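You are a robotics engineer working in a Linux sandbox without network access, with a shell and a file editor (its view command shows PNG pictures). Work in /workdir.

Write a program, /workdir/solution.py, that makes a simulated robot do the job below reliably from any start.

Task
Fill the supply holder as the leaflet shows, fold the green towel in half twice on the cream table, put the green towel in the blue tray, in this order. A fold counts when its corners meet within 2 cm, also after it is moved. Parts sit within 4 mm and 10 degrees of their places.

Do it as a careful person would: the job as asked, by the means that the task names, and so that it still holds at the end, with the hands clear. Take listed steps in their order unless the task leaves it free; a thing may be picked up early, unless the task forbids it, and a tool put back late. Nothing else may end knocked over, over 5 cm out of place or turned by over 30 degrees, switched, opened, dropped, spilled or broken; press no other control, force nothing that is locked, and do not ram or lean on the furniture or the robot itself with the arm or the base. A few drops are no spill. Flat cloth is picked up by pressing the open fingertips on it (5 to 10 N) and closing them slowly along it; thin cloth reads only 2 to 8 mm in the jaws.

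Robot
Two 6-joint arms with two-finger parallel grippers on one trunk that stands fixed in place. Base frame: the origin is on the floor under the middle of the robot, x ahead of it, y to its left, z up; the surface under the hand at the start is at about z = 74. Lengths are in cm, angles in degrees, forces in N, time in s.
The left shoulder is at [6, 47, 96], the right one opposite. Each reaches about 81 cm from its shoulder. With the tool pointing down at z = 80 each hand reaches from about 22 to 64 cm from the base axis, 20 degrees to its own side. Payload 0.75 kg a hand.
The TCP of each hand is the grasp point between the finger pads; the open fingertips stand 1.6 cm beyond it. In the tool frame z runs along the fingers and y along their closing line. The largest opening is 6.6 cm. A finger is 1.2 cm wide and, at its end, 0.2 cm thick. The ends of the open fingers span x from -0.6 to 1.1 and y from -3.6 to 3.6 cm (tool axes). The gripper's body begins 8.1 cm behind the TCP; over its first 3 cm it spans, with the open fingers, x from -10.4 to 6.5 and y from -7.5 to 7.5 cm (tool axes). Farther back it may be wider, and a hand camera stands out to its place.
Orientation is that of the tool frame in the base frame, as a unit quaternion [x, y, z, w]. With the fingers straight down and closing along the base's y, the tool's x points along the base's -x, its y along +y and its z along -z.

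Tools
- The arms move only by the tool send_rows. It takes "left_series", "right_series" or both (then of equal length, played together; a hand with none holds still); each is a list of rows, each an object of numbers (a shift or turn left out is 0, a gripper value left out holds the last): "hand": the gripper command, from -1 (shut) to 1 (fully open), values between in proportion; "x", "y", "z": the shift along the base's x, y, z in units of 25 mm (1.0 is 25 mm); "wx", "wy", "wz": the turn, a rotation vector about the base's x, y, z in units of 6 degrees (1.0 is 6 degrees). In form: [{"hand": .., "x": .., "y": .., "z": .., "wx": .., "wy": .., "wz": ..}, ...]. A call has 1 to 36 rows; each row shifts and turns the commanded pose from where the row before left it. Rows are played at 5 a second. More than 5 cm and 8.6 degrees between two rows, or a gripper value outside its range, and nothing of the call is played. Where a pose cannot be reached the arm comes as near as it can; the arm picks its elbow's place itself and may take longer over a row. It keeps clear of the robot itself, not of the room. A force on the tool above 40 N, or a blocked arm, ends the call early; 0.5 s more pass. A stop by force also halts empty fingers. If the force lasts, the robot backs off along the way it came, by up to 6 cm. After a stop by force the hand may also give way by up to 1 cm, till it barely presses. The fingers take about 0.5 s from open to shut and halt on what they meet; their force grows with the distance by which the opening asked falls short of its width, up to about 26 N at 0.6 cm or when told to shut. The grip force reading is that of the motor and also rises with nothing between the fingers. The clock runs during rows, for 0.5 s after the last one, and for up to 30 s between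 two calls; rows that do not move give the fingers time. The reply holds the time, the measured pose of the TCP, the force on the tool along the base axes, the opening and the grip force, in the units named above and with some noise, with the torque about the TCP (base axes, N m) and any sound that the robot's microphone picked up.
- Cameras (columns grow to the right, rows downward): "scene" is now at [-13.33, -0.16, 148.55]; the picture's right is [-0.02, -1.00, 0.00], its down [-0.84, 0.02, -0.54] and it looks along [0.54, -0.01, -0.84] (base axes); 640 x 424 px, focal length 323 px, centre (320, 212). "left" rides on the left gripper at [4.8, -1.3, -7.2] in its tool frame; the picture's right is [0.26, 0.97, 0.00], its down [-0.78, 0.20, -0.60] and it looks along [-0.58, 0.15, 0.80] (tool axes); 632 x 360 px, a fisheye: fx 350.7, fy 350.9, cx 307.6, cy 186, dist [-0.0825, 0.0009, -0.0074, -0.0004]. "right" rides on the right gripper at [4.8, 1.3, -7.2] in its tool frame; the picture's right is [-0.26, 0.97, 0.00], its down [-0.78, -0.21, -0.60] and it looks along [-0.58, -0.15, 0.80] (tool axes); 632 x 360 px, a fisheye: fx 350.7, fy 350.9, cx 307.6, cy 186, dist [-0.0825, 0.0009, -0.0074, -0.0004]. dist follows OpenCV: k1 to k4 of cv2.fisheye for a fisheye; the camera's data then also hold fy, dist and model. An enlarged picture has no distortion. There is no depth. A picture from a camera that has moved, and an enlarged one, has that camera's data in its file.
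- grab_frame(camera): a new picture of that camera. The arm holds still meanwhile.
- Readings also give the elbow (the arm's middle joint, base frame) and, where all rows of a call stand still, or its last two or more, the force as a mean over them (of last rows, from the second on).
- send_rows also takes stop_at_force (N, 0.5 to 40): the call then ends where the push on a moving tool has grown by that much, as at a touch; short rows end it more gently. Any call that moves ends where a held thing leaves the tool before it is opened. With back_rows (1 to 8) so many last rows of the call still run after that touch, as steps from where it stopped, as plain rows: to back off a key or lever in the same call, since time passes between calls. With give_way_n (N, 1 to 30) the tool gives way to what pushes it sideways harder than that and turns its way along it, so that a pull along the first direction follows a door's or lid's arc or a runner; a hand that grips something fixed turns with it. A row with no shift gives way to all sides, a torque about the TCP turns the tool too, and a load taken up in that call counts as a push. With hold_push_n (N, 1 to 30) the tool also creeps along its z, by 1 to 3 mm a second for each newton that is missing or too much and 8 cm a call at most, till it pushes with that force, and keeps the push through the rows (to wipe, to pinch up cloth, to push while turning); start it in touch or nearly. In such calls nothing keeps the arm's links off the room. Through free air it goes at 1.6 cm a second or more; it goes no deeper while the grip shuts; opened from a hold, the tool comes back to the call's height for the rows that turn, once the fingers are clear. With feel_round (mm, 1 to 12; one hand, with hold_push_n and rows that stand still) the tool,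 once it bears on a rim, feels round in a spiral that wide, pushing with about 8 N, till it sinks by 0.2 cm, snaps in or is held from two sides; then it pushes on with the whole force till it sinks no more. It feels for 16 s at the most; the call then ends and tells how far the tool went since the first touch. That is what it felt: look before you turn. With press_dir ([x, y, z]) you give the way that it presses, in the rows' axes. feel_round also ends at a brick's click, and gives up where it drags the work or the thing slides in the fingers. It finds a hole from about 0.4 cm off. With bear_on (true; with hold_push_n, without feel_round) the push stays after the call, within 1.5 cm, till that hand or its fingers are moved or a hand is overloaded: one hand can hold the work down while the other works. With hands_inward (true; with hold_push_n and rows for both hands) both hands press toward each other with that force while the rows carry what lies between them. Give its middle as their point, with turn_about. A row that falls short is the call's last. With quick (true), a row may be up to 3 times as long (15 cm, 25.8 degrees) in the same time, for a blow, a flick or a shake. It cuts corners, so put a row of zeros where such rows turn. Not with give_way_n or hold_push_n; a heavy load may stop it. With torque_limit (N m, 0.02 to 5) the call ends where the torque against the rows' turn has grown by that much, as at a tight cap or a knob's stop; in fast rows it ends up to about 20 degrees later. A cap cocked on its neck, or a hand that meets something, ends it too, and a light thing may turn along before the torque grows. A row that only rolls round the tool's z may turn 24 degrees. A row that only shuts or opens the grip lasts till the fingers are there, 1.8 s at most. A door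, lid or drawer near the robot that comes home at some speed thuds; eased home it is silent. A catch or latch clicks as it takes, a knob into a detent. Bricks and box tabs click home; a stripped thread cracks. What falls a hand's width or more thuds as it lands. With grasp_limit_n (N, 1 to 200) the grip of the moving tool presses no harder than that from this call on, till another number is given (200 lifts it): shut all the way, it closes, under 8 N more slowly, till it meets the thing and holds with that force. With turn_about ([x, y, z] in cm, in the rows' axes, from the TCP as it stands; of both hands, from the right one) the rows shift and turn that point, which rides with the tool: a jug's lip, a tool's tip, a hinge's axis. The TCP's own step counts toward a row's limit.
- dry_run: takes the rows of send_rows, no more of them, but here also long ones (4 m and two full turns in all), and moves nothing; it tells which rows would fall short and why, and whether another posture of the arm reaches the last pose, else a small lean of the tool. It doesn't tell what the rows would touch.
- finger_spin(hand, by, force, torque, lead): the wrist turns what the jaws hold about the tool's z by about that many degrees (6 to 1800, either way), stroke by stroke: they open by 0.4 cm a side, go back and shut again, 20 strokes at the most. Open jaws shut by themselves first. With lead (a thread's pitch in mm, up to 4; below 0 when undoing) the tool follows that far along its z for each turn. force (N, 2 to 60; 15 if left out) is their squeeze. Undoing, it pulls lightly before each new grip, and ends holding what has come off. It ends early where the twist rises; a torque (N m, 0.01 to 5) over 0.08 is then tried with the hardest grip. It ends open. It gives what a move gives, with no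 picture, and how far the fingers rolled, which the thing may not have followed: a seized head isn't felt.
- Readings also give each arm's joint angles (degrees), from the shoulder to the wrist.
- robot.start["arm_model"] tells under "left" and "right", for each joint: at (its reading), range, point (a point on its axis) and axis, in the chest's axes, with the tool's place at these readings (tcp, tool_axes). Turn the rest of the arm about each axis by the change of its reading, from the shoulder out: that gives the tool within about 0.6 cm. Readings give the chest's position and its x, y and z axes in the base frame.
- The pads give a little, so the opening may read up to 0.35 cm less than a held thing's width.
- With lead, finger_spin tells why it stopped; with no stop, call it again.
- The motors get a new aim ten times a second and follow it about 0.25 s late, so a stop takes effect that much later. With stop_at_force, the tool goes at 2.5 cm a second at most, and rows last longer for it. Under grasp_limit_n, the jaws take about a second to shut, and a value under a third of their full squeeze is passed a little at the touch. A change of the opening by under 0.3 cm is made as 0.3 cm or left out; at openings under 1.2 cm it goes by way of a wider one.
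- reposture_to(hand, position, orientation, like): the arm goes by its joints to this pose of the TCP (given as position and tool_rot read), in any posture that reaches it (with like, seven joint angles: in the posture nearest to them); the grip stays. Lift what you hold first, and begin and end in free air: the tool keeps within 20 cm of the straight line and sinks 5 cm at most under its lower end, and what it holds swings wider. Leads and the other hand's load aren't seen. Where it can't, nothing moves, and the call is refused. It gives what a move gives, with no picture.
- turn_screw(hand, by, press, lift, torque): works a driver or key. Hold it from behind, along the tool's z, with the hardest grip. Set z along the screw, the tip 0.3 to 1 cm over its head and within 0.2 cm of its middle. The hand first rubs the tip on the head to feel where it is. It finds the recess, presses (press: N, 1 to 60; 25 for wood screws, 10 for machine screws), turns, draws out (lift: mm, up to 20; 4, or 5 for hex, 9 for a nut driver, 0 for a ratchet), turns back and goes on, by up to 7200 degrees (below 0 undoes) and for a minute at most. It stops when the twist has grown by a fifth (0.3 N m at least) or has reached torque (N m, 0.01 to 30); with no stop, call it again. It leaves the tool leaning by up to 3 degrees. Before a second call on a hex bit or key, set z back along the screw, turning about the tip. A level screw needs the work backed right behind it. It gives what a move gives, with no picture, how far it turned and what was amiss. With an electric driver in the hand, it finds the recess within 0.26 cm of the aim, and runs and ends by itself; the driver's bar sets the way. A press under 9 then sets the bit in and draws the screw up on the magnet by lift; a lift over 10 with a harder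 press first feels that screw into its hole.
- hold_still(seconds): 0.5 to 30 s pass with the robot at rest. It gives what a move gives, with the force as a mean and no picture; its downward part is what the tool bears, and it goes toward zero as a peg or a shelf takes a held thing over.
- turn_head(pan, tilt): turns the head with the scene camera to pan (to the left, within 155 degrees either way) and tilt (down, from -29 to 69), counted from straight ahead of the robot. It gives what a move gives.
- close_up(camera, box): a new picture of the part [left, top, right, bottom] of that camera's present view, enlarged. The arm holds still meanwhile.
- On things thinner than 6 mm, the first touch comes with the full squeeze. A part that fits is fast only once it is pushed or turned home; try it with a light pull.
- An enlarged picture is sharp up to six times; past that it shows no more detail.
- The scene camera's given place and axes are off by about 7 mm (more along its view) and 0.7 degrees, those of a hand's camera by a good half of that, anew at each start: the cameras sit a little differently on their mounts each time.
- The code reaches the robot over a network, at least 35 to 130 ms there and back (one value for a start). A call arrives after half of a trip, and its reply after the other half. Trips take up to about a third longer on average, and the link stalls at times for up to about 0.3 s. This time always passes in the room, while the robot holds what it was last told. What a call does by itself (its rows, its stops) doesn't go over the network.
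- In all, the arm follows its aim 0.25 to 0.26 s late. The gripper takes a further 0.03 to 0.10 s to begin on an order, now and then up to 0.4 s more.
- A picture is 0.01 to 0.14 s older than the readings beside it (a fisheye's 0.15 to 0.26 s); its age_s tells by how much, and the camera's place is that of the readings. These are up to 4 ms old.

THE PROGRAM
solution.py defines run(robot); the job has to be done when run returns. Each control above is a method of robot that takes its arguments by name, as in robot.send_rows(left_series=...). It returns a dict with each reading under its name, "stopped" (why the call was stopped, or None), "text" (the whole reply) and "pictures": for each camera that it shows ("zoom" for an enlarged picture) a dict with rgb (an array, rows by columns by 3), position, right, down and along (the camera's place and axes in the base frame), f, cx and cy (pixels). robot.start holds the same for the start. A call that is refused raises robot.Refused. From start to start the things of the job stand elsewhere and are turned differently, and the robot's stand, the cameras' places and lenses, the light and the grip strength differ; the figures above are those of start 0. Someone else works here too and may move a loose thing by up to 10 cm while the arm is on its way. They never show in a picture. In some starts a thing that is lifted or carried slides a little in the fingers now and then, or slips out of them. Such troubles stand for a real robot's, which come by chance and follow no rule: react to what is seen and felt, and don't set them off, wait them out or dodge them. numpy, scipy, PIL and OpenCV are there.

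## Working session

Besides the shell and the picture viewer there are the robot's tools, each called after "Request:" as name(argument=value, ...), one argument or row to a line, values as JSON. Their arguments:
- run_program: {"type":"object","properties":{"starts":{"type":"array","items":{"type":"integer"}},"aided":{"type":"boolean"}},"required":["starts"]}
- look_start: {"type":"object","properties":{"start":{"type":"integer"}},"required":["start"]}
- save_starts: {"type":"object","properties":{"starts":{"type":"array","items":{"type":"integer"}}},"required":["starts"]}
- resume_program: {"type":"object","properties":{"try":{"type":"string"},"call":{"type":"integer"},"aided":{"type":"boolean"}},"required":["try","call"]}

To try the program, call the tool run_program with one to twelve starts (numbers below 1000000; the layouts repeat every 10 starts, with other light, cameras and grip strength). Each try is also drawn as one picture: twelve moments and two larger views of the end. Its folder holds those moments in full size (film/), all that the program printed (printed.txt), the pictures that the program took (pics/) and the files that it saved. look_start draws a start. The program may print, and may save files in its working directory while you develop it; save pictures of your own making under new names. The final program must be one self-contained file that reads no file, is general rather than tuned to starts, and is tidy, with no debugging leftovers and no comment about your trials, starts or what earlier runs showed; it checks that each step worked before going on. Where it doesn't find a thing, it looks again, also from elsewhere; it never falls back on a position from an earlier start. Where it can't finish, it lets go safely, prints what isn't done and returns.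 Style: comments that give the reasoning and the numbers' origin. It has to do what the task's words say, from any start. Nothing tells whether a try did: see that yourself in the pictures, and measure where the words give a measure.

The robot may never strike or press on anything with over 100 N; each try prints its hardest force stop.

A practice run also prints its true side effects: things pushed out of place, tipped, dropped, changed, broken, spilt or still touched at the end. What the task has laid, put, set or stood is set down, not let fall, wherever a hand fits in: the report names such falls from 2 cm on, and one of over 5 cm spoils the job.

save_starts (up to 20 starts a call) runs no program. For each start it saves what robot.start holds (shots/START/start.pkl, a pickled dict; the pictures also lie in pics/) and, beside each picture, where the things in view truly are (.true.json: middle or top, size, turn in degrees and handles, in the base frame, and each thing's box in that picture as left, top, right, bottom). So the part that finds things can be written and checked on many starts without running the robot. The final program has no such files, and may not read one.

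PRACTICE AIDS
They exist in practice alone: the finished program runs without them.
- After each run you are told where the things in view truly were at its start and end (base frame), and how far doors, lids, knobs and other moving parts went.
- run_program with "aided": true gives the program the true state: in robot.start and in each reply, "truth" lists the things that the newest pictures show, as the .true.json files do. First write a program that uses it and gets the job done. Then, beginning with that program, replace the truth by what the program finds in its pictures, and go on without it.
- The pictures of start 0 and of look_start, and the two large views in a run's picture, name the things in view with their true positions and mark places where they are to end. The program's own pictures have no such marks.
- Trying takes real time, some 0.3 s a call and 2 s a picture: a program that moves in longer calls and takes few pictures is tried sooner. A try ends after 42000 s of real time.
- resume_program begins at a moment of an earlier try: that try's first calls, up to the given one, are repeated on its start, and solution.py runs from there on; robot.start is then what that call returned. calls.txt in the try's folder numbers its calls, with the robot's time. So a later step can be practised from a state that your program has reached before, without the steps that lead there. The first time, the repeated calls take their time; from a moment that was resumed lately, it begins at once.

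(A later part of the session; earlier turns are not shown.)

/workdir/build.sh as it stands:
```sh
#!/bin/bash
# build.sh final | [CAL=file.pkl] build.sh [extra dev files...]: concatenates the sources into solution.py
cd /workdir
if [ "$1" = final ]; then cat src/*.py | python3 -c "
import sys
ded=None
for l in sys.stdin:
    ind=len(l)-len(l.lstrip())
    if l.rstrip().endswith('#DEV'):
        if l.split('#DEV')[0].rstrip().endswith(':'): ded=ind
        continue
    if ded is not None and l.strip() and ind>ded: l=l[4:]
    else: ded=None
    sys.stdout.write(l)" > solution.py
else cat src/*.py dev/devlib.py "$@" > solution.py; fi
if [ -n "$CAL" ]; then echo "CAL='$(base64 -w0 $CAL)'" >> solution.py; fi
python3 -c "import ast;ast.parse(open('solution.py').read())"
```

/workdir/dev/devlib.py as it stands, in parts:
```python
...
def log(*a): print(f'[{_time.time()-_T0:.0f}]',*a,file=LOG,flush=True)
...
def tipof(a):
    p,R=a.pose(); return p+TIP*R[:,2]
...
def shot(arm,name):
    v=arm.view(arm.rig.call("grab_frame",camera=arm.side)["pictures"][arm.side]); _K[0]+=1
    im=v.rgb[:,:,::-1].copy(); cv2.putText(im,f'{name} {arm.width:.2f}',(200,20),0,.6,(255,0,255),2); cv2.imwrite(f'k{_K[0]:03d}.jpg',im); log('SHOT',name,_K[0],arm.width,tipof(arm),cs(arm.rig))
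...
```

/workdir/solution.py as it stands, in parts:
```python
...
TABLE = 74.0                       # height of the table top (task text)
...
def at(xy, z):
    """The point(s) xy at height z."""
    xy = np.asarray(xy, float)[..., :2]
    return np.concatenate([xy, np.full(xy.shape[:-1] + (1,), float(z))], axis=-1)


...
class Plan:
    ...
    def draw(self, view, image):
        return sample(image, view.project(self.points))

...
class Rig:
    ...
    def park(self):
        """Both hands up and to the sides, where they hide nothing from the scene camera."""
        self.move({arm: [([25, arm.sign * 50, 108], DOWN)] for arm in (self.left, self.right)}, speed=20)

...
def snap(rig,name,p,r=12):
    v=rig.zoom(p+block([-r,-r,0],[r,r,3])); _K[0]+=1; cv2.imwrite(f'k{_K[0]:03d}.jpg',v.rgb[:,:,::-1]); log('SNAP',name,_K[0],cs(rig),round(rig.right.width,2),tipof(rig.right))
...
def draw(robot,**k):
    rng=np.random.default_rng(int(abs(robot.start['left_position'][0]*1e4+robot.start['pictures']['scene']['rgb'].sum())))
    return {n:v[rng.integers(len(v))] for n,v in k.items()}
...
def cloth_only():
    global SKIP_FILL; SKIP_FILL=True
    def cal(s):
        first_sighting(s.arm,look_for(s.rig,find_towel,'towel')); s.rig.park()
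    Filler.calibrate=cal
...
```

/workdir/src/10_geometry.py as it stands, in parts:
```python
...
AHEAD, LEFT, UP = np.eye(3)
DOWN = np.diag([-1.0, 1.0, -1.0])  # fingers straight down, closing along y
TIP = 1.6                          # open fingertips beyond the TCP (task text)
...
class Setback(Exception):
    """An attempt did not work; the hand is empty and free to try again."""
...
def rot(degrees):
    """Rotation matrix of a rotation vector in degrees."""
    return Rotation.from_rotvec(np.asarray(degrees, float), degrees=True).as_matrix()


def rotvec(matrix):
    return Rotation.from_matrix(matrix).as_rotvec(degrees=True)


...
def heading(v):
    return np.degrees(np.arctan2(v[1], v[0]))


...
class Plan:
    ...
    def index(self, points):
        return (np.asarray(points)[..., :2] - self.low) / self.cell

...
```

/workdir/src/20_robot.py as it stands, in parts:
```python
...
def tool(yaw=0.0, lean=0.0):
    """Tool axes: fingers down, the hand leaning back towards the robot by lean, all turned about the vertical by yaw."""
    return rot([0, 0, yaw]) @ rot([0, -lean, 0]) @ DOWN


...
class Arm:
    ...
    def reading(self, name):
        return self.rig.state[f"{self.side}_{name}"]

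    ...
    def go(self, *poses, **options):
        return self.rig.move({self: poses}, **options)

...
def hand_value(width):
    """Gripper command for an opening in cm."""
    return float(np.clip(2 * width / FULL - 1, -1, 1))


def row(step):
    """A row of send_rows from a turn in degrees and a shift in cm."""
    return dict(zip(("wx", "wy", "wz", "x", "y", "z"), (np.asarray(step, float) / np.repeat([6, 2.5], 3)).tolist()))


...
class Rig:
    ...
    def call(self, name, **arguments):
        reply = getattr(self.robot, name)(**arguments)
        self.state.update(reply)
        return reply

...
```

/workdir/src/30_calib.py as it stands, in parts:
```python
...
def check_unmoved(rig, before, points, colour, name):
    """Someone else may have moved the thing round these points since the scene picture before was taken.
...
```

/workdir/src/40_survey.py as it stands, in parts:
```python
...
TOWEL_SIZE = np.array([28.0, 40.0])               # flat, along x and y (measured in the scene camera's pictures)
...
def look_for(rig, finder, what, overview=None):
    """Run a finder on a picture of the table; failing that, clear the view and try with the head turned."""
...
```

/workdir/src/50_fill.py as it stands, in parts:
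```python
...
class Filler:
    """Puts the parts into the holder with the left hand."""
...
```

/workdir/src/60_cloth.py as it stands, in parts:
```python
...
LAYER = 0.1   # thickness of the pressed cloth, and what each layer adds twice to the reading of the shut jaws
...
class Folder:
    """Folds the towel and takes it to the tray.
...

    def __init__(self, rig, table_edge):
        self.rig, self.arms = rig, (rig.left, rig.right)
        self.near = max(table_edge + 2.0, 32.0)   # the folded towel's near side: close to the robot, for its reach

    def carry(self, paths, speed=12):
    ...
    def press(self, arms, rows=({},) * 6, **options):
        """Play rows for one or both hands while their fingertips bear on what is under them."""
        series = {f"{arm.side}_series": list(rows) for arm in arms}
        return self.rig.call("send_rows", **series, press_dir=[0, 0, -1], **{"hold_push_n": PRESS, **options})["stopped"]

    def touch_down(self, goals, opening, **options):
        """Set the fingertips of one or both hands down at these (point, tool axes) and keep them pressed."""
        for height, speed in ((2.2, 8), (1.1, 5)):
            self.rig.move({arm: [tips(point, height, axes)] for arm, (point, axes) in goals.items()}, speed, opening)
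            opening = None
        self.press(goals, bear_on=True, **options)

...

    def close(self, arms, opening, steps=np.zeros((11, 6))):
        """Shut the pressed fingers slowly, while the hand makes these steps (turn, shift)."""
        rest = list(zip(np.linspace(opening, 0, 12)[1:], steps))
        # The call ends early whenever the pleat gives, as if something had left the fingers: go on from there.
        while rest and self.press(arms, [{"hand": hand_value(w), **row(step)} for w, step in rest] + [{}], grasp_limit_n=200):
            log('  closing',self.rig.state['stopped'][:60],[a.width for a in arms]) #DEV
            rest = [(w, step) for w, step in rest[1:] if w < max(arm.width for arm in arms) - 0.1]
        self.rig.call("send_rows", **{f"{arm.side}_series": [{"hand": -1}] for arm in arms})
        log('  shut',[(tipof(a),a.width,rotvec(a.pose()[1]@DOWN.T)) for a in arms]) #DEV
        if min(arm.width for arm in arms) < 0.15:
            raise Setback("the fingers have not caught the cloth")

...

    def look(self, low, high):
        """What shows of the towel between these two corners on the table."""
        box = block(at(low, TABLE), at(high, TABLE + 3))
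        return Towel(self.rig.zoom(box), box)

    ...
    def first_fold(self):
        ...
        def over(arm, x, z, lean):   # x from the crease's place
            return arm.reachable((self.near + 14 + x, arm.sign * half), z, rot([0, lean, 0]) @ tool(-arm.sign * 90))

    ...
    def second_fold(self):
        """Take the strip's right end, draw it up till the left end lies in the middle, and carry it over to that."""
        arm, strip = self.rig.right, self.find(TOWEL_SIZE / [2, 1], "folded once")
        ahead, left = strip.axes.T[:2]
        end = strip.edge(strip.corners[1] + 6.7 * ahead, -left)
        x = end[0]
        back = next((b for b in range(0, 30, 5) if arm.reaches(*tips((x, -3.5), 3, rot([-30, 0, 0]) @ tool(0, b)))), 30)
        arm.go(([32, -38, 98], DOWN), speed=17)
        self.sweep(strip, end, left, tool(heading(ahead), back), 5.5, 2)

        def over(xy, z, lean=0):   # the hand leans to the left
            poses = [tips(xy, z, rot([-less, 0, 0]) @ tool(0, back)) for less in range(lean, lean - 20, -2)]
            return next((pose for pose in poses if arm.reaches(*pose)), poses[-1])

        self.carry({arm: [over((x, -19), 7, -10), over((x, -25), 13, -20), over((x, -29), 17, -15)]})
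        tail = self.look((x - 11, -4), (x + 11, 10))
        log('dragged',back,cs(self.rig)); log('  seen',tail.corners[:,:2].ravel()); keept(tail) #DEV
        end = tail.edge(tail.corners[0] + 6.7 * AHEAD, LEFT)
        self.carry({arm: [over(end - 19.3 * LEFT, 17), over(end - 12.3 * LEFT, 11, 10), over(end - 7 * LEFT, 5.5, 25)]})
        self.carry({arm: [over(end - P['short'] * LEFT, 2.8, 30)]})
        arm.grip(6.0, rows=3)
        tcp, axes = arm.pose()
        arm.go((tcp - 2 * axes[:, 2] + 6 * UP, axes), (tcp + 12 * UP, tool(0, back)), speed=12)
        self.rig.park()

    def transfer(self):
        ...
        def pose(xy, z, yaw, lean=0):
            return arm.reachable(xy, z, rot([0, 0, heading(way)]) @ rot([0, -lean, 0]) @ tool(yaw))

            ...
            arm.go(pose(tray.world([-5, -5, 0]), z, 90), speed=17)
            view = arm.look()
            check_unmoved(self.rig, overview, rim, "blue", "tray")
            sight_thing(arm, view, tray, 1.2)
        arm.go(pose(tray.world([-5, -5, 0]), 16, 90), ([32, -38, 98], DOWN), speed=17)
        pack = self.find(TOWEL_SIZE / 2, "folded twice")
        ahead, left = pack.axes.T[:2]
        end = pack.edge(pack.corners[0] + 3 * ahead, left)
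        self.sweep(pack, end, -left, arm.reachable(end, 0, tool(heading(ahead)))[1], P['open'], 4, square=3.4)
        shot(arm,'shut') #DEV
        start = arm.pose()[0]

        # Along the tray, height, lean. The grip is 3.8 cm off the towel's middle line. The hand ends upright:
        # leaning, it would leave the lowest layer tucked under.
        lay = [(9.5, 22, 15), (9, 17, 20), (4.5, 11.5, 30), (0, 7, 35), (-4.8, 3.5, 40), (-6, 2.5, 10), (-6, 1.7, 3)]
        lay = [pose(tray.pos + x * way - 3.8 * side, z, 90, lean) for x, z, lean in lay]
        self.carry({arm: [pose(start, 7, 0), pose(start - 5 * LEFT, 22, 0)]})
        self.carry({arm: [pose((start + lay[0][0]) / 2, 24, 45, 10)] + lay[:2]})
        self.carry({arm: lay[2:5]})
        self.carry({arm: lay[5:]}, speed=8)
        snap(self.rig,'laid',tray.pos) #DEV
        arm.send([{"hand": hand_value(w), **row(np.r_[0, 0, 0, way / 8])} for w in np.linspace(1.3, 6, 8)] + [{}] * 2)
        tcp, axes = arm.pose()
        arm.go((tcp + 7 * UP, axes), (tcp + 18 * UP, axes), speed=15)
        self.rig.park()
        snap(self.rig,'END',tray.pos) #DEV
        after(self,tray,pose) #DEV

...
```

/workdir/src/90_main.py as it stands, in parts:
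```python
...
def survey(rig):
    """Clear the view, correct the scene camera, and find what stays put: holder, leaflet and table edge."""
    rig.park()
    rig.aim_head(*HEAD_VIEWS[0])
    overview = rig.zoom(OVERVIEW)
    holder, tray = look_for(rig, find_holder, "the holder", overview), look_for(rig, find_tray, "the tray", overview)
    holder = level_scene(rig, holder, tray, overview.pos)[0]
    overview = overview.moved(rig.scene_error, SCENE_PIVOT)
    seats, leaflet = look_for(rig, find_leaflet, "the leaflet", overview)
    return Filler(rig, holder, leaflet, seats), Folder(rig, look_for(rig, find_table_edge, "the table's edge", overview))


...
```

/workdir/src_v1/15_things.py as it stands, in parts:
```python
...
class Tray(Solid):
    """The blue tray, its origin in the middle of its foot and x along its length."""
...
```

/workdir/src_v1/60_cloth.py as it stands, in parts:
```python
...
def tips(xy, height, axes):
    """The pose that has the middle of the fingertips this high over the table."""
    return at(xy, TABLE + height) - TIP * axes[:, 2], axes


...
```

View /workdir/pics/a.png

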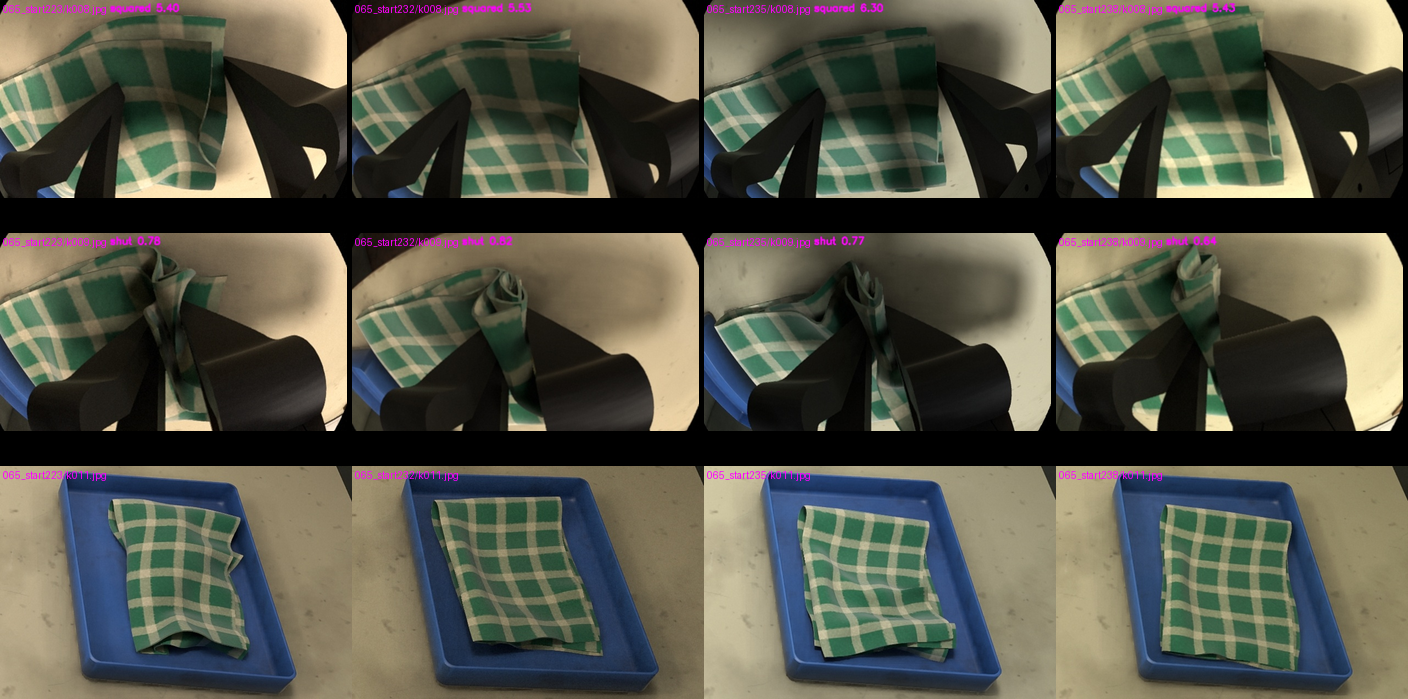

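```bash
cd /workdir
python3 - <<'E'
p='src/60_cloth.py'; s=open(p).read()
a=s.index('    def close(self'); b=s.index('    def look(self')
s=s[:a]+'''    def close(self, arms, opening, steps=np.zeros((11, 6)), **options):
        """Shut the pressed fingers slowly, while the hand makes these steps (turn, shift)."""
        rest = list(zip(np.linspace(opening, 0, 12)[1:], steps))
        # The call ends early whenever the pleat gives, as if something had left the fingers: go on from there.
        while rest and self.press(arms, [{"hand": hand_value(w), **row(step)} for w, step in rest] + [{}],
                                  grasp_limit_n=200, **options):
            log('  closing',self.rig.state['stopped'][:60],[a.width for a in arms]) #DEV
            rest = [(w, step) for w, step in rest[1:] if w < max(arm.width for arm in arms) - 0.1]
        self.rig.call("send_rows", **{f"{arm.side}_series": [{"hand": -1}] for arm in arms})
        log('  shut',[(tipof(a),a.width,rotvec(a.pose()[1]@DOWN.T)) for a in arms]) #DEV
        if min(arm.width for arm in arms) < 0.15:
            raise Setback("the fingers have not caught the cloth")

    def sweep(self, seen, edge, inward, axes, opening, layers):
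        """Gather all layers at an edge: the outer finger slides on the bare table and pushes them against the
        inner one, which stands still on them. Pinched from above, only the top layer would come."""
        arm, across = self.rig.right, np.cross(inward, UP)
        tilts = np.minimum(np.degrees(np.arctan2((layers + 0.5) * LAYER, np.linspace(opening, 0, 12))), 8)

        def step(tilt, shift):   # about the fingertips
            return np.r_[across * tilt, inward * (shift + TIP * np.radians(tilt))]

        def rep(name): #DEV
            t,R,w=tipof(arm),arm.pose()[1],arm.width; e=[t+sg*w/2*R[:,1]*np.sign(R[:,1]@inward) for sg in (1,-1)] #DEV
            log('  SW',name,'w',w,'tilt',round(float(rotvec(R@axes.T)@across),1),'in',round(float((e[0]-edge)@inward),2),'out',round(float((e[1]-edge)@inward),2),'F',round(-arm.reading('force')@inward,1),arm.reading('force')[2],'T',round(-(arm.reading('ft_torque')@across),2)) #DEV
        point, tilted = edge + inward * (opening / 2 - 0.8), rot(across * (tilts[0] + 4.5)) @ axes
        arm.go(tips(point, 5.5, tilted), speed=17, opening=opening)
        check_unmoved(self.rig, seen.view, seen.outline, "green", "towel")
        # First the outer finger alone, which finds the edge and levels the layers' ends. Friction holds it
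        # back by 1.8 cm; the arm stays that taut, and so keeps this finger down while the jaws shut.
        self.touch_down({arm: (point, tilted)}, opening, hold_push_n=8)
        rep('down') #DEV
        self.press([arm], [row(step(0, 3.8 / 7))] * 7, bear_on=True, hold_push_n=8)
        rep('pushed') #DEV
        excess = rotvec(arm.pose()[1] @ axes.T) @ across - tilts[0]
        self.press([arm], [row(step(-excess / 3, 0))] * 3 + [{}], bear_on=True, hold_push_n=13)
        rep('level'); shot(arm,'squared') #DEV
        self.close([arm], opening, [step(tilt, opening / 22) for tilt in np.diff(tilts)], hold_push_n=13)
        rep('end'); shot(arm,'shut') #DEV

'''+s[b:]
s=s.replace("P['open'], 4, square=3.4)\n        shot(arm,'shut') #DEV\n","6.1, 4)\n")
s=s.replace("tool(heading(ahead), back), 5.5, 2)","tool(heading(ahead), back), 5.8, 2)")
s=s.replace("(-4.8, 3.5, 40), (-6, 2.5, 10), (-6, 1.7, 3)]","(-4.8, max(3.5,P['z']+1), 40), (-6, P['z']+.8, 10), (-6, P['z'], 3)]")
s=s.replace("np.r_[0, 0, 0, way / 8])} for w in np.linspace(1.3, 6, 8)]","np.r_[0, 0, 0, way / P['n']])} for w in np.linspace(0.6, 6, P['n']+1)[1:]]")
open(p,'w').write(s)
E
python3 - <<'E'
import numpy as np
across=np.cross([0,-1,0],[0,0,1.]); print(across, np.cross(np.radians(across*10),[0,0,1.6]), np.array([0,-1,0])*1.6*np.radians(10))
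E
```

```text
[-1.  0.  0.] [ 0.          0.27925268 -0.        ] [ 0.         -0.27925268  0.        ]
```

```bash
cd /workdir; sed -i 's/inward \* (shift + TIP \* np.radians(tilt))/inward * (shift - TIP * np.radians(tilt))/' src/60_cloth.py
cat > dev/exp38.py <<'E'
_run=run
def after(self,tray,pose):
    arm=self.rig.right; way,side=tray.axes.T[:2]
    for y in (-3.8,2):
        p=tray.pos-6.3*way+y*side; R=pose(p,1,90)[1]
        arm.go(tips(p,12,R),tips(p,4.5,R),speed=17,opening=0.4)
        arm.go(tips(p,1.1,R),speed=5); log('  pat',tipof(arm)-at(p,TABLE),arm.reading('force'))
        arm.go(tips(p,6,R),speed=10); arm.go(tips(p-[6,8,0],18,R),speed=17); snap(self.rig,'PAT',tray.pos)
    self.rig.park()
def run(robot):
    global P; cloth_only()
    P=draw(robot,short=[3.0],z=[1.7,3.5,3.5],n=[2]); P['n']=8 if P['z']<2 else 2; log('VAR',P)
    _run(robot)
E
./build.sh dev/exp38.py; python3 -c "import ast;ast.parse(open('solution.py').read())"
```

```text
(no output)
```

Request:
run_program(
  starts=[230,231,237,223,235,244,246,249],
  aided=true,
)

```text
start 230: the program crashed; ended at 90 s after 68 calls; force stops 0; side effects: none; picture: runs/066_start230/film.png
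truly, at the start (base frame, cm): green wire spool middle [43.4, 43.2, 75.5], turned -92.0 degrees; red wire spool middle [40.3, 54.5, 75.5], turned -176.0 degrees; black wire spool middle [36.3, 27.5, 75.5], turned -26.0 degrees; glue bottle middle [49.8, 50.3, 77.9], turned -51.0 degrees; blue fuse jar middle [36.3, 34.7, 76.1], turned -118.0 degrees; yellow grease pot middle [34.6, 42.6, 75.6], turned 12.0 degrees; green towel middle [42.1, 2.2, 74.1], its own corners [[26.1, 21.8, 74.1], [29.5, -18.2, 74.1], [57.2, -16.9, 74.1], [53.8, 23.1, 74.1]], 100% lying open; cream table top [60.0, 1.5, 74.0], turned -90.0 degrees; towel tray top [45.0, -33.0, 74.4], turned -90.0 degrees; blue tray middle [45.0, -33.0, 75.7], turned -90.0 degrees; leaflet middle [75.4, 29.7, 87.3], turned -102.0 degrees
truly, at the end (base frame, cm): green wire spool middle [43.4, 43.2, 75.5], turned -92.0 degrees; red wire spool middle [40.3, 54.5, 75.5], turned -176.0 degrees; black wire spool middle [36.3, 27.5, 75.5], turned -26.0 degrees; glue bottle middle [49.8, 50.3, 77.9], turned -51.0 degrees; blue fuse jar middle [36.3, 34.7, 76.1], turned -118.0 degrees; yellow grease pot middle [34.6, 42.6, 75.6], turned 12.0 degrees; green towel middle [38.8, 0.4, 74.2], its own corners [[32.8, 21.4, 74.2], [32.7, -18.7, 74.2], [33.2, -19.9, 74.1], [33.4, 20.1, 74.1]], 52% lying open; cream table top [60.0, 1.5, 74.0], turned -90.0 degrees; blue tray middle [45.0, -33.0, 75.7], turned -90.0 degrees
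Traceback (most recent call last):
  File "solution.py", line 1641, in run
    _run(robot)
    ~~~~^^^^^^^
  File "solution.py", line 1540, in run
    persist(rig, step)
    ~~~~~~~^^^^^^^^^^^
  File "solution.py", line 718, in persist
    return step(*arguments)
  File "solution.py", line 1450, in second_fold
    self.sweep(strip, end, left, tool(heading(ahead), back), 5.8, 2)
    ~~~~~~~~~~^^^^^^^^^^^^^^^^^^^^^^^^^^^^^^^^^^^^^^^^^^^^^^^^^^^^^^
  File "solution.py", line 1380, in sweep
    rep('down') #DEV
    ~~~^^^^^^^^
  File "solution.py", line 1373, in rep
    log('  SW',name,'w',w,'tilt',round(float(rotvec(R@axes.T)@across),1),'in',round(float((e[0]-edge)@inward),2),'out',round(float((e[1]-edge)@inward),2),'F',round(-arm.reading('force')@inward,1),arm.reading('force')[2],'T',round(-(arm.reading('ft_torque')@across),2)) #DEV
                                                                                                                                                                    ^^^^^^^^^^^^^^^^^^^^^
TypeError: bad operand type for unary -: 'list'

start 231: the program crashed; ended at 86 s after 68 calls; force stops 0; side effects: none; picture: runs/066_start231/film.png
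truly, at the start (base frame, cm): green wire spool middle [42.2, 47.9, 75.5], turned -106.0 degrees; red wire spool middle [43.5, 39.5, 75.5], turned 169.0 degrees; black wire spool middle [41.1, 29.8, 75.5], turned 156.0 degrees; glue bottle middle [32.7, 34.9, 77.9], turned -107.0 degrees; blue fuse jar middle [29.2, 43.0, 76.1], turned 176.0 degrees; yellow grease pot middle [32.2, 53.2, 75.6], turned 138.0 degrees; green towel middle [50.4, 0.6, 74.1], its own corners [[35.0, 20.6, 74.1], [37.2, -19.4, 74.1], [64.9, -19.0, 74.1], [62.7, 21.1, 74.1]], 100% lying open; cream table top [60.0, 1.5, 74.0], turned -90.0 degrees; towel tray top [45.0, -33.0, 74.4], turned -90.0 degrees
truly, at the end (base frame, cm): green wire spool middle [42.2, 47.9, 75.5], turned -106.0 degrees; red wire spool middle [43.5, 39.5, 75.5], turned 169.0 degrees; black wire spool middle [41.1, 29.8, 75.5], turned 156.0 degrees; glue bottle middle [32.7, 34.9, 77.9], turned -107.0 degrees; blue fuse jar middle [29.2, 43.0, 76.1], turned 176.0 degrees; yellow grease pot middle [32.2, 53.2, 75.6], turned 138.0 degrees; green towel middle [39.3, -0.7, 74.2], its own corners [[32.9, 20.4, 74.1], [32.8, -19.8, 74.2], [34.0, -21.2, 74.1], [33.5, 18.8, 74.1]], 53% lying open; cream table top [60.0, 1.5, 74.0], turned -90.0 degrees; blue tray middle [45.2, -33.8, 75.7], turned -89.0 degrees
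Traceback (most recent call last):
  File "solution.py", line 1641, in run
    _run(robot)
    ~~~~^^^^^^^
  File "solution.py", line 1540, in run
    persist(rig, step)
    ~~~~~~~^^^^^^^^^^^
  File "solution.py", line 718, in persist
    return step(*arguments)
  File "solution.py", line 1450, in second_fold
    self.sweep(strip, end, left, tool(heading(ahead), back), 5.8, 2)
    ~~~~~~~~~~^^^^^^^^^^^^^^^^^^^^^^^^^^^^^^^^^^^^^^^^^^^^^^^^^^^^^^
  File "solution.py", line 1380, in sweep
    rep('down') #DEV
    ~~~^^^^^^^^
  File "solution.py", line 1373, in rep
    log('  SW',name,'w',w,'tilt',round(float(rotvec(R@axes.T)@across),1),'in',round(float((e[0]-edge)@inward),2),'out',round(float((e[1]-edge)@inward),2),'F',round(-arm.reading('force')@inward,1),arm.reading('force')[2],'T',round(-(arm.reading('ft_torque')@across),2)) #DEV
                                                                                                                                                                    ^^^^^^^^^^^^^^^^^^^^^
TypeError: bad operand type for unary -: 'list'

start 237: the program crashed; ended at 91 s after 68 calls; force stops 0; side effects: towel tray is still touched; picture: runs/066_start237/film.png
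truly, at the start (base frame, cm): green wire spool middle [46.6, 47.5, 75.5], turned 171.0 degrees; red wire spool middle [42.5, 29.1, 75.5], turned -100.0 degrees; black wire spool middle [51.5, 30.7, 75.5], turned -166.0 degrees; glue bottle middle [49.1, 37.0, 77.9], turned -175.0 degrees; blue fuse jar middle [42.7, 37.4, 76.1], turned 32.0 degrees; yellow grease pot middle [62.8, 51.9, 75.6], turned 32.0 degrees; green towel middle [52.9, -1.1, 74.1], its own corners [[37.2, 18.7, 74.1], [40.0, -21.3, 74.1], [67.7, -20.4, 74.1], [64.9, 19.6, 74.1]], 100% lying open; cream table top [70.0, 1.5, 74.0], turned -90.0 degrees; towel tray top [55.0, -33.0, 74.4], turned -90.0 degrees; blue tray middle [55.0, -33.0, 75.7], turned -90.0 degrees
truly, at the end (base frame, cm): green wire spool middle [46.6, 47.5, 75.5], turned 171.0 degrees; red wire spool middle [42.5, 29.1, 75.5], turned -100.0 degrees; black wire spool middle [51.5, 30.7, 75.5], turned -166.0 degrees; glue bottle middle [49.1, 37.0, 77.9], turned -175.0 degrees; blue fuse jar middle [42.7, 37.4, 76.1], turned 32.0 degrees; yellow grease pot middle [62.8, 51.9, 75.6], turned 32.0 degrees; green towel middle [44.3, -1.4, 74.2], its own corners [[38.4, 19.6, 74.1], [38.2, -20.4, 74.2], [39.2, -21.8, 74.2], [38.2, 18.2, 74.1]], 53% lying open; cream table top [70.0, 1.5, 74.0], turned -90.0 degrees; blue tray middle [55.4, -34.0, 75.7], turned -87.0 degrees
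Traceback (most recent call last):
  File "solution.py", line 1641, in run
    _run(robot)
    ~~~~^^^^^^^
  File "solution.py", line 1540, in run
    persist(rig, step)
    ~~~~~~~^^^^^^^^^^^
  File "solution.py", line 718, in persist
    return step(*arguments)
  File "solution.py", line 1450, in second_fold
    self.sweep(strip, end, left, tool(heading(ahead), back), 5.8, 2)
    ~~~~~~~~~~^^^^^^^^^^^^^^^^^^^^^^^^^^^^^^^^^^^^^^^^^^^^^^^^^^^^^^
  File "solution.py", line 1380, in sweep
    rep('down') #DEV
    ~~~^^^^^^^^
  File "solution.py", line 1373, in rep
    log('  SW',name,'w',w,'tilt',round(float(rotvec(R@axes.T)@across),1),'in',round(float((e[0]-edge)@inward),2),'out',round(float((e[1]-edge)@inward),2),'F',round(-arm.reading('force')@inward,1),arm.reading('force')[2],'T',round(-(arm.reading('ft_torque')@across),2)) #DEV
                                                                                                                                                                    ^^^^^^^^^^^^^^^^^^^^^
TypeError: bad operand type for unary -: 'list'

start 223: the program crashed; ended at 90 s after 68 calls; force stops 0; side effects: gamchha is still touched; picture: runs/066_start223/film.png
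truly, at the start (base frame, cm): green wire spool middle [32.6, 54.3, 75.5], turned -175.0 degrees; red wire spool middle [37.7, 35.2, 75.5], turned -91.0 degrees; black wire spool middle [39.2, 27.9, 75.5], turned 89.0 degrees; glue bottle middle [47.2, 51.1, 77.9], turned -42.0 degrees; blue fuse jar middle [44.4, 42.1, 76.1], turned -132.0 degrees; yellow grease pot middle [30.3, 42.2, 75.6], turned -99.0 degrees; green towel middle [46.2, -1.3, 74.1], its own corners [[30.3, 18.4, 74.1], [33.5, -21.6, 74.1], [61.2, -20.5, 74.1], [58.0, 19.5, 74.1]], 100% lying open; cream table top [60.0, 1.5, 74.0], turned -90.0 degrees; towel tray top [45.0, -33.0, 74.4], turned -90.0 degrees
truly, at the end (base frame, cm): green wire spool middle [32.6, 54.3, 75.5], turned -175.0 degrees; red wire spool middle [37.7, 35.2, 75.5], turned -91.0 degrees; black wire spool middle [39.2, 27.9, 75.5], turned 89.0 degrees; glue bottle middle [47.2, 51.1, 77.9], turned -42.0 degrees; blue fuse jar middle [44.4, 42.1, 76.1], turned -132.0 degrees; yellow grease pot middle [30.3, 42.2, 75.6], turned -99.0 degrees; green towel middle [40.8, -0.1, 74.2], its own corners [[34.7, 20.9, 74.1], [34.9, -19.2, 74.2], [35.6, -20.5, 74.1], [35.2, 19.4, 74.1]], 53% lying open; cream table top [60.0, 1.5, 74.0], turned -90.0 degrees; towel tray top [45.0, -33.0, 74.4], turned -90.0 degrees; blue tray middle [45.0, -33.0, 75.7], turned -90.0 degrees
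Traceback (most recent call last):
  File "solution.py", line 1641, in run
    _run(robot)
    ~~~~^^^^^^^
  File "solution.py", line 1540, in run
    persist(rig, step)
    ~~~~~~~^^^^^^^^^^^
  File "solution.py", line 718, in persist
    return step(*arguments)
  File "solution.py", line 1450, in second_fold
    self.sweep(strip, end, left, tool(heading(ahead), back), 5.8, 2)
    ~~~~~~~~~~^^^^^^^^^^^^^^^^^^^^^^^^^^^^^^^^^^^^^^^^^^^^^^^^^^^^^^
  File "solution.py", line 1380, in sweep
    rep('down') #DEV
    ~~~^^^^^^^^
  File "solution.py", line 1373, in rep
    log('  SW',name,'w',w,'tilt',round(float(rotvec(R@axes.T)@across),1),'in',round(float((e[0]-edge)@inward),2),'out',round(float((e[1]-edge)@inward),2),'F',round(-arm.reading('force')@inward,1),arm.reading('force')[2],'T',round(-(arm.reading('ft_torque')@across),2)) #DEV
                                                                                                                                                                    ^^^^^^^^^^^^^^^^^^^^^
TypeError: bad operand type for unary -: 'list'

start 235: the program crashed; ended at 93 s after 68 calls; force stops 0; side effects: none; picture: runs/066_start235/film.png
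truly, at the start (base frame, cm): green wire spool middle [48.8, 53.8, 75.5], turned -96.0 degrees; red wire spool middle [43.6, 30.4, 75.5], turned 112.0 degrees; black wire spool middle [36.6, 29.2, 75.5], turned -179.0 degrees; glue bottle middle [39.0, 47.2, 77.9], turned -130.0 degrees; blue fuse jar middle [27.7, 30.0, 76.1], turned -71.0 degrees; yellow grease pot middle [38.2, 39.0, 75.6], turned 31.0 degrees; green towel middle [50.7, 0.0, 74.1], its own corners [[35.8, 20.4, 74.1], [37.0, -19.7, 74.1], [64.7, -19.9, 74.1], [63.5, 20.2, 74.1]], 100% lying open; cream table top [60.0, 1.5, 74.0], turned -90.0 degrees; towel tray top [45.0, -33.0, 74.4], turned -90.0 degrees; blue tray middle [45.0, -33.0, 75.7], turned -90.0 degrees; leaflet middle [80.8, 35.4, 87.3], turned -95.0 degrees
truly, at the end (base frame, cm): green wire spool middle [48.8, 53.8, 75.5], turned -96.0 degrees; red wire spool middle [43.6, 30.4, 75.5], turned 112.0 degrees; black wire spool middle [36.6, 29.2, 75.5], turned -179.0 degrees; glue bottle middle [39.0, 47.2, 77.9], turned -130.0 degrees; blue fuse jar middle [27.7, 30.0, 76.1], turned -71.0 degrees; yellow grease pot middle [38.2, 39.0, 75.6], turned 31.0 degrees; green towel middle [39.4, -0.7, 74.2], its own corners [[33.5, 20.3, 74.2], [33.1, -19.8, 74.2], [33.6, -21.0, 74.1], [33.9, 19.1, 74.1]], 52% lying open; cream table top [60.0, 1.5, 74.0], turned -90.0 degrees; blue tray middle [45.2, -33.6, 75.7], turned -89.0 degrees
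Traceback (most recent call last):
  File "solution.py", line 1641, in run
    _run(robot)
    ~~~~^^^^^^^
  File "solution.py", line 1540, in run
    persist(rig, step)
    ~~~~~~~^^^^^^^^^^^
  File "solution.py", line 718, in persist
    return step(*arguments)
  File "solution.py", line 1450, in second_fold
    self.sweep(strip, end, left, tool(heading(ahead), back), 5.8, 2)
    ~~~~~~~~~~^^^^^^^^^^^^^^^^^^^^^^^^^^^^^^^^^^^^^^^^^^^^^^^^^^^^^^
  File "solution.py", line 1380, in sweep
    rep('down') #DEV
    ~~~^^^^^^^^
  File "solution.py", line 1373, in rep
    log('  SW',name,'w',w,'tilt',round(float(rotvec(R@axes.T)@across),1),'in',round(float((e[0]-edge)@inward),2),'out',round(float((e[1]-edge)@inward),2),'F',round(-arm.reading('force')@inward,1),arm.reading('force')[2],'T',round(-(arm.reading('ft_torque')@across),2)) #DEV
                                                                                                                                                                    ^^^^^^^^^^^^^^^^^^^^^
TypeError: bad operand type for unary -: 'list'

start 244: the program crashed; ended at 89 s after 68 calls; force stops 0; side effects: none; picture: runs/066_start244/film.png
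truly, at the start (base frame, cm): green wire spool middle [44.1, 29.9, 75.5], turned 84.0 degrees; red wire spool middle [34.8, 27.6, 75.5], turned 148.0 degrees; black wire spool middle [34.0, 43.8, 75.5], turned 72.0 degrees; glue bottle middle [42.9, 53.7, 77.9], turned -149.0 degrees; blue fuse jar middle [55.1, 51.4, 76.1], turned 86.0 degrees; yellow grease pot middle [30.4, 36.1, 75.6], turned 148.0 degrees; green towel middle [47.6, -1.1, 74.1], its own corners [[31.8, 18.6, 74.1], [34.8, -21.4, 74.1], [62.5, -20.4, 74.1], [59.5, 19.6, 74.1]], 100% lying open; cream table top [60.0, 1.5, 74.0], turned -90.0 degrees; towel tray top [45.0, -33.0, 74.4], turned -90.0 degrees; blue tray middle [45.0, -33.0, 75.7], turned -90.0 degrees
truly, at the end (base frame, cm): green wire spool middle [44.1, 29.9, 75.5], turned 84.0 degrees; red wire spool middle [34.8, 27.6, 75.5], turned 148.0 degrees; black wire spool middle [34.0, 43.8, 75.5], turned 72.0 degrees; glue bottle middle [42.9, 53.7, 77.9], turned -149.0 degrees; blue fuse jar middle [55.1, 51.4, 76.1], turned 86.0 degrees; yellow grease pot middle [30.4, 36.1, 75.6], turned 148.0 degrees; green towel middle [38.6, -1.1, 74.2], its own corners [[32.5, 19.9, 74.2], [32.5, -20.2, 74.2], [33.2, -21.5, 74.1], [32.9, 18.5, 74.1]], 53% lying open; cream table top [60.0, 1.5, 74.0], turned -90.0 degrees; blue tray middle [45.3, -34.0, 75.7], turned -88.0 degrees
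Traceback (most recent call last):
  File "solution.py", line 1641, in run
    _run(robot)
    ~~~~^^^^^^^
  File "solution.py", line 1540, in run
    persist(rig, step)
    ~~~~~~~^^^^^^^^^^^
  File "solution.py", line 718, in persist
    return step(*arguments)
  File "solution.py", line 1450, in second_fold
    self.sweep(strip, end, left, tool(heading(ahead), back), 5.8, 2)
    ~~~~~~~~~~^^^^^^^^^^^^^^^^^^^^^^^^^^^^^^^^^^^^^^^^^^^^^^^^^^^^^^
  File "solution.py", line 1380, in sweep
    rep('down') #DEV
    ~~~^^^^^^^^
  File "solution.py", line 1373, in rep
    log('  SW',name,'w',w,'tilt',round(float(rotvec(R@axes.T)@across),1),'in',round(float((e[0]-edge)@inward),2),'out',round(float((e[1]-edge)@inward),2),'F',round(-arm.reading('force')@inward,1),arm.reading('force')[2],'T',round(-(arm.reading('ft_torque')@across),2)) #DEV
                                                                                                                                                                    ^^^^^^^^^^^^^^^^^^^^^
TypeError: bad operand type for unary -: 'list'

start 246: the program crashed; ended at 87 s after 68 calls; force stops 0; side effects: none; picture: runs/066_start246/film.png
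truly, at the start (base frame, cm): green wire spool middle [37.6, 50.0, 75.5], turned 9.0 degrees; red wire spool middle [33.7, 41.1, 75.5], turned 110.0 degrees; black wire spool middle [39.0, 30.3, 75.5], turned -22.0 degrees; glue bottle middle [30.3, 33.9, 77.9], turned 122.0 degrees; blue fuse jar middle [26.6, 51.7, 76.1], turned -160.0 degrees; yellow grease pot middle [26.2, 41.6, 75.6], turned 119.0 degrees; green towel middle [43.9, 1.6, 74.1], its own corners [[30.1, 22.7, 74.1], [29.3, -17.4, 74.1], [57.0, -19.0, 74.1], [57.8, 21.1, 74.1]], 100% lying open; cream table top [55.0, 1.5, 74.0], turned -90.0 degrees; towel tray top [40.0, -33.0, 74.4], turned -90.0 degrees; blue tray middle [40.0, -33.0, 75.7], turned -90.0 degrees
truly, at the end (base frame, cm): green wire spool middle [37.6, 50.0, 75.5], turned 9.0 degrees; red wire spool middle [33.7, 41.1, 75.5], turned 110.0 degrees; black wire spool middle [39.0, 30.3, 75.5], turned -22.0 degrees; glue bottle middle [30.3, 33.9, 77.9], turned 122.0 degrees; blue fuse jar middle [26.6, 51.7, 76.1], turned -160.0 degrees; yellow grease pot middle [26.2, 41.6, 75.6], turned 119.0 degrees; green towel middle [37.7, -0.2, 74.2], its own corners [[31.7, 21.1, 74.1], [30.7, -18.9, 74.1], [33.0, -21.0, 74.2], [31.7, 19.0, 74.1]], 54% lying open; cream table top [55.0, 1.5, 74.0], turned -90.0 degrees; blue tray middle [40.2, -33.8, 75.7], turned -89.0 degrees
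Traceback (most recent call last):
  File "solution.py", line 1641, in run
    _run(robot)
    ~~~~^^^^^^^
  File "solution.py", line 1540, in run
    persist(rig, step)
    ~~~~~~~^^^^^^^^^^^
  File "solution.py", line 718, in persist
    return step(*arguments)
  File "solution.py", line 1450, in second_fold
    self.sweep(strip, end, left, tool(heading(ahead), back), 5.8, 2)
    ~~~~~~~~~~^^^^^^^^^^^^^^^^^^^^^^^^^^^^^^^^^^^^^^^^^^^^^^^^^^^^^^
  File "solution.py", line 1380, in sweep
    rep('down') #DEV
    ~~~^^^^^^^^
  File "solution.py", line 1373, in rep
    log('  SW',name,'w',w,'tilt',round(float(rotvec(R@axes.T)@across),1),'in',round(float((e[0]-edge)@inward),2),'out',round(float((e[1]-edge)@inward),2),'F',round(-arm.reading('force')@inward,1),arm.reading('force')[2],'T',round(-(arm.reading('ft_torque')@across),2)) #DEV
                                                                                                                                                                    ^^^^^^^^^^^^^^^^^^^^^
TypeError: bad operand type for unary -: 'list'

start 249: the program crashed; ended at 89 s after 69 calls; force stops 0; side effects: none; picture: runs/066_start249/film.png
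truly, at the start (base frame, cm): green wire spool middle [34.6, 45.2, 75.5], turned -155.0 degrees; red wire spool middle [45.6, 41.2, 75.5], turned 103.0 degrees; black wire spool middle [43.0, 30.3, 75.5], turned 171.0 degrees; glue bottle middle [30.0, 38.4, 77.9], turned 22.0 degrees; blue fuse jar middle [39.7, 55.8, 76.1], turned 141.0 degrees; yellow grease pot middle [34.4, 28.7, 75.6], turned -28.0 degrees; green towel middle [44.9, -0.4, 74.1], its own corners [[27.9, 18.3, 74.1], [33.4, -21.4, 74.1], [60.9, -18.7, 74.1], [55.5, 21.0, 74.1]], 100% lying open; cream table top [60.0, 1.5, 74.0], turned -90.0 degrees; towel tray top [45.0, -33.0, 74.4], turned -90.0 degrees; blue tray middle [45.0, -33.0, 75.7], turned -90.0 degrees; leaflet middle [80.1, 25.4, 87.3], turned -93.0 degrees
truly, at the end (base frame, cm): green wire spool middle [34.6, 45.2, 75.5], turned -155.0 degrees; red wire spool middle [45.6, 41.2, 75.5], turned 103.0 degrees; black wire spool middle [43.0, 30.3, 75.5], turned 171.0 degrees; glue bottle middle [30.0, 38.4, 77.9], turned 22.0 degrees; blue fuse jar middle [39.7, 55.8, 76.1], turned 141.0 degrees; yellow grease pot middle [34.4, 28.7, 75.6], turned -28.0 degrees; green towel middle [37.4, 1.4, 74.3], its own corners [[31.6, 22.4, 74.2], [31.5, -17.6, 74.2], [31.8, -18.9, 74.1], [31.8, 21.1, 74.1]], 52% lying open; cream table top [60.0, 1.5, 74.0], turned -90.0 degrees; blue tray middle [45.0, -33.0, 75.7], turned -90.0 degrees
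Traceback (most recent call last):
  File "solution.py", line 1641, in run
    _run(robot)
    ~~~~^^^^^^^
  File "solution.py", line 1540, in run
    persist(rig, step)
    ~~~~~~~^^^^^^^^^^^
  File "solution.py", line 718, in persist
    return step(*arguments)
  File "solution.py", line 1450, in second_fold
    self.sweep(strip, end, left, tool(heading(ahead), back), 5.8, 2)
    ~~~~~~~~~~^^^^^^^^^^^^^^^^^^^^^^^^^^^^^^^^^^^^^^^^^^^^^^^^^^^^^^
  File "solution.py", line 1380, in sweep
    rep('down') #DEV
    ~~~^^^^^^^^
  File "solution.py", line 1373, in rep
    log('  SW',name,'w',w,'tilt',round(float(rotvec(R@axes.T)@across),1),'in',round(float((e[0]-edge)@inward),2),'out',round(float((e[1]-edge)@inward),2),'F',round(-arm.reading('force')@inward,1),arm.reading('force')[2],'T',round(-(arm.reading('ft_torque')@across),2)) #DEV
                                                                                                                                                                    ^^^^^^^^^^^^^^^^^^^^^
TypeError: bad operand type for unary -: 'list'
```

```bash
cd /workdir
python3 - <<'E'
p='src/60_cloth.py'; s=open(p).read()
s=s.replace("round(-arm.reading('force')@inward,1)","round(-(inward@arm.reading('force')),1)").replace("round(-(arm.reading('ft_torque')@across),2)","round(-(across@arm.reading('ft_torque')),2)")
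s=s.replace('''    def __init__(self, rig, table_edge):
        self.rig, self.arms = rig, (rig.left, rig.right)
        self.near = max(table_edge + 2.0, 32.0)   # the folded towel's near side: close to the robot, for its reach
''','''    def __init__(self, rig, table_edge, tray):
        self.rig, self.arms = rig, (rig.left, rig.right)
        self.near = max(table_edge + 2.0, 32.0)   # the folded towel's near side: close to the robot, for its reach
        # Its middle after the first fold, so that a finger fits between its right end and the tray.
        self.middle = np.clip(tray.pos[1] + Tray.HALF[1] + 5 + TOWEL_SIZE[1] / 2, 0, 4)
''')
s=s.replace("(self.near + 14 + x, arm.sign * half)","(self.near + 14 + x, self.middle + arm.sign * half)")
open(p,'w').write(s)
p='src/90_main.py'; s=open(p).read()
s=s.replace('''    return Filler(rig, holder, leaflet, seats), Folder(rig, look_for(rig, find_table_edge, "the table's edge", overview))''','''    table_edge = look_for(rig, find_table_edge, "the table's edge", overview)
    return Filler(rig, holder, leaflet, seats), Folder(rig, table_edge, tray)''')
open(p,'w').write(s)
E
grep -n TOWEL_SIZE src/40_survey.py; sed -n '/^class Towel/,$p' src/40_survey.py; ls shots | head -3; cat dev/lib.py
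```

```text
7:TOWEL_SIZE = np.array([28.0, 40.0])               # flat, along x and y (measured in the scene camera's pictures)
class Towel:
    """The towel as a scene picture shows it from above: its green pattern, its outline, and the outline's
    corners (near left, near right, far right, far left)."""

    def __init__(self, view, rough):
        self.view, self.plan = view, Plan(rough.min(0) - 12, rough.max(0) + 12, 0.1, TABLE + 0.1)
        self.pattern = self.plan.draw(view, greenness(view.rgb))
        checks = filled(blobs(self.pattern > 0.05, close=10)[0], self.plan.shape)
        # Its pale stripes reach up to 0.7 cm beyond the green checks, and are a tenth greener than the table.
        top = blur(self.plan.draw(view, view.rgb), 0.8) + 2
        tint = np.log(top[..., 1] / top[..., 0])
        bare = self.plan.draw(view, colour_map(view, "cream")) * (1 - cv2.dilate(checks, disc(9)))
        tint -= blur(tint * bare, 20) / (blur(bare, 20) + 1e-6)
        cloth = checks | (tint > 0.06) & (top.min(2) > 30) & cv2.dilate(checks, disc(7))
        self.outline = self.plan.place(blobs(cv2.morphologyEx(cloth, cv2.MORPH_OPEN, disc(1)), close=10)[0])
        self.middle = (self.outline.min(0) + self.outline.max(0)) / 2
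        angle = cv2.minAreaRect(self.outline[:, :2].astype(np.float32))[2]
        self.axes = rot([0, 0, (angle + 45) % 90 - 45])
        ways = np.array([[-1, 1, 0], [-1, -1, 0], [1, -1, 0], [1, 1, 0]]) @ self.axes.T
        self.corners = self.outline[np.argmax(self.outline @ ways.T, axis=0)]
        self.size = np.ptp(np.percentile(self.outline @ self.axes, [8, 92], axis=0), axis=0)[:2]

    def edge(self, point, way, half=1.2):
        """Where a path 2 * half wide through point, going that way, leaves the towel."""
        offsets = self.outline - at(point, self.plan.z)
        along = offsets[np.abs(offsets @ np.cross(UP, way)) < half] @ way
        return at(point, TABLE) + way * along.max()


def find_towel(rig, overview):
    plan = Plan(*WORK_AREA, 0.3, TABLE)
    for contour in blobs(plan.draw(overview, colour_map(overview, "green")) > 0.4, close=4, least=60 / 0.09)[:1]:
        rough = plan.place(contour)
        return Towel(rig.zoom(block(rough.min(0) - [3, 3, 0], rough.max(0) + [3, 3, 2])), rough)
    return None


def look_for(rig, finder, what, overview=None):
    """Run a finder on a picture of the table; failing that, clear the view and try with the head turned."""
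    found = finder(rig, overview or rig.zoom(OVERVIEW))
    for head in HEAD_VIEWS if found is None else ():
        rig.park()
        rig.aim_head(*head)
        found = finder(rig, rig.zoom(OVERVIEW))
        if found is not None:
            if head != HEAD_VIEWS[0]:
                rig.aim_head(*HEAD_VIEWS[0])
            break
    if found is None:
        raise Trouble(f"cannot find {what}")
    return found


def level_scene(rig, holder, tray, eye):
    """Correct the scene camera, along its view and about the forward axis, so that both things stand on the table."""
    places = np.array([holder.world([Holder.DEPTH / 2, 0, 0]), tray.pos])
    along = unit(SCENE_PIVOT - eye)
    slopes = np.c_[np.radians(places[:, 1] - SCENE_PIVOT[1]), [along[2]] * 2]
    roll, shift = np.linalg.solve(slopes.T @ slopes + np.diag([0.1, 0.02]), slopes.T @ (TABLE - places[:, 2]))
    rig.scene_error = np.r_[roll, 0, 0, shift * along]
    return [thing.moved(rig.scene_error, SCENE_PIVOT).levelled() for thing in (holder, tray)]


def locate(view, part, feet, others=(), mask=None, lift=0.0):
    """The part standing at the best of these places, or None. lift is how far its height may be off."""
    part = part.posed(part.pos, np.eye(3))
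    foot, score = best_foot(view, part, feet, mask)
    if score < 0.55:
        return None
    part = part.posed(foot, np.eye(3))
    pixels = view.focal[0] / norm(foot - view.pos)   # per cm
    reaches = [max(k * pixels, 2) for k in (0.4, 0.25, 0.15, 0.08, 0.05)]
    change, share = align(view, part, [0, 0, 0, 0.5, 0.5, lift], reaches, others=others, mask=mask)
    return part.moved(change, foot) if share > 0.35 else None


def area(middle, half, z, cell=0.5):
    """A list of places on a level grid round middle."""
    return Plan(middle[:2] - half, middle[:2] + half + cell, cell, z).points.reshape(-1, 3)
0
1
10
import sys,glob,pickle,json,time
sys.path.insert(0,'/workdir/dev')
from off import load,save
for _f in sorted(glob.glob('/workdir/src/[1-8]*.py')): exec(compile(open(_f).read(),_f,'exec'))
np.set_printoptions(precision=2,suppress=True,linewidth=200)
def mkview(d):
    v=View.__new__(View); v.__dict__.update(d); v.maps={}; return v
def grid(ims,cols,f='/workdir/pics/a.png',scale=1):
    h=max(i.shape[0] for i in ims);w=max(i.shape[1] for i in ims)
    ims=[np.dstack([i]*3) if i.ndim==2 else i for i in ims]
    ims=[cv2.copyMakeBorder(i.astype('u1'),0,h-i.shape[0],0,w-i.shape[1],0) for i in ims]
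    ims+=[ims[0]*0]*(-len(ims)%cols)
    m=np.vstack([np.hstack(ims[i:i+cols]) for i in range(0,len(ims),cols)])
    save(f,cv2.resize(m,None,fx=scale,fy=scale,interpolation=cv2.INTER_AREA))
def dots(im,uv,col=(0,255,255),r=0.7):
    for a in np.asarray(uv).reshape(-1,2):
        if np.all(np.abs(a)<5000): cv2.circle(im,(int(a[0]*16),int(a[1]*16)),int(r*16),col,-1,cv2.LINE_AA,4)
    return im
CC=dict(cream=(120,110,60),white=(255,255,255),wood=(200,90,200),green=(0,255,0),blue=(0,80,255),red=(255,0,0),yellow=(255,255,0),orange=(255,140,0))
def classes(v): return sum(colour_map(v,k)[...,None]*np.array(c) for k,c in CC.items()).clip(0,255)
```

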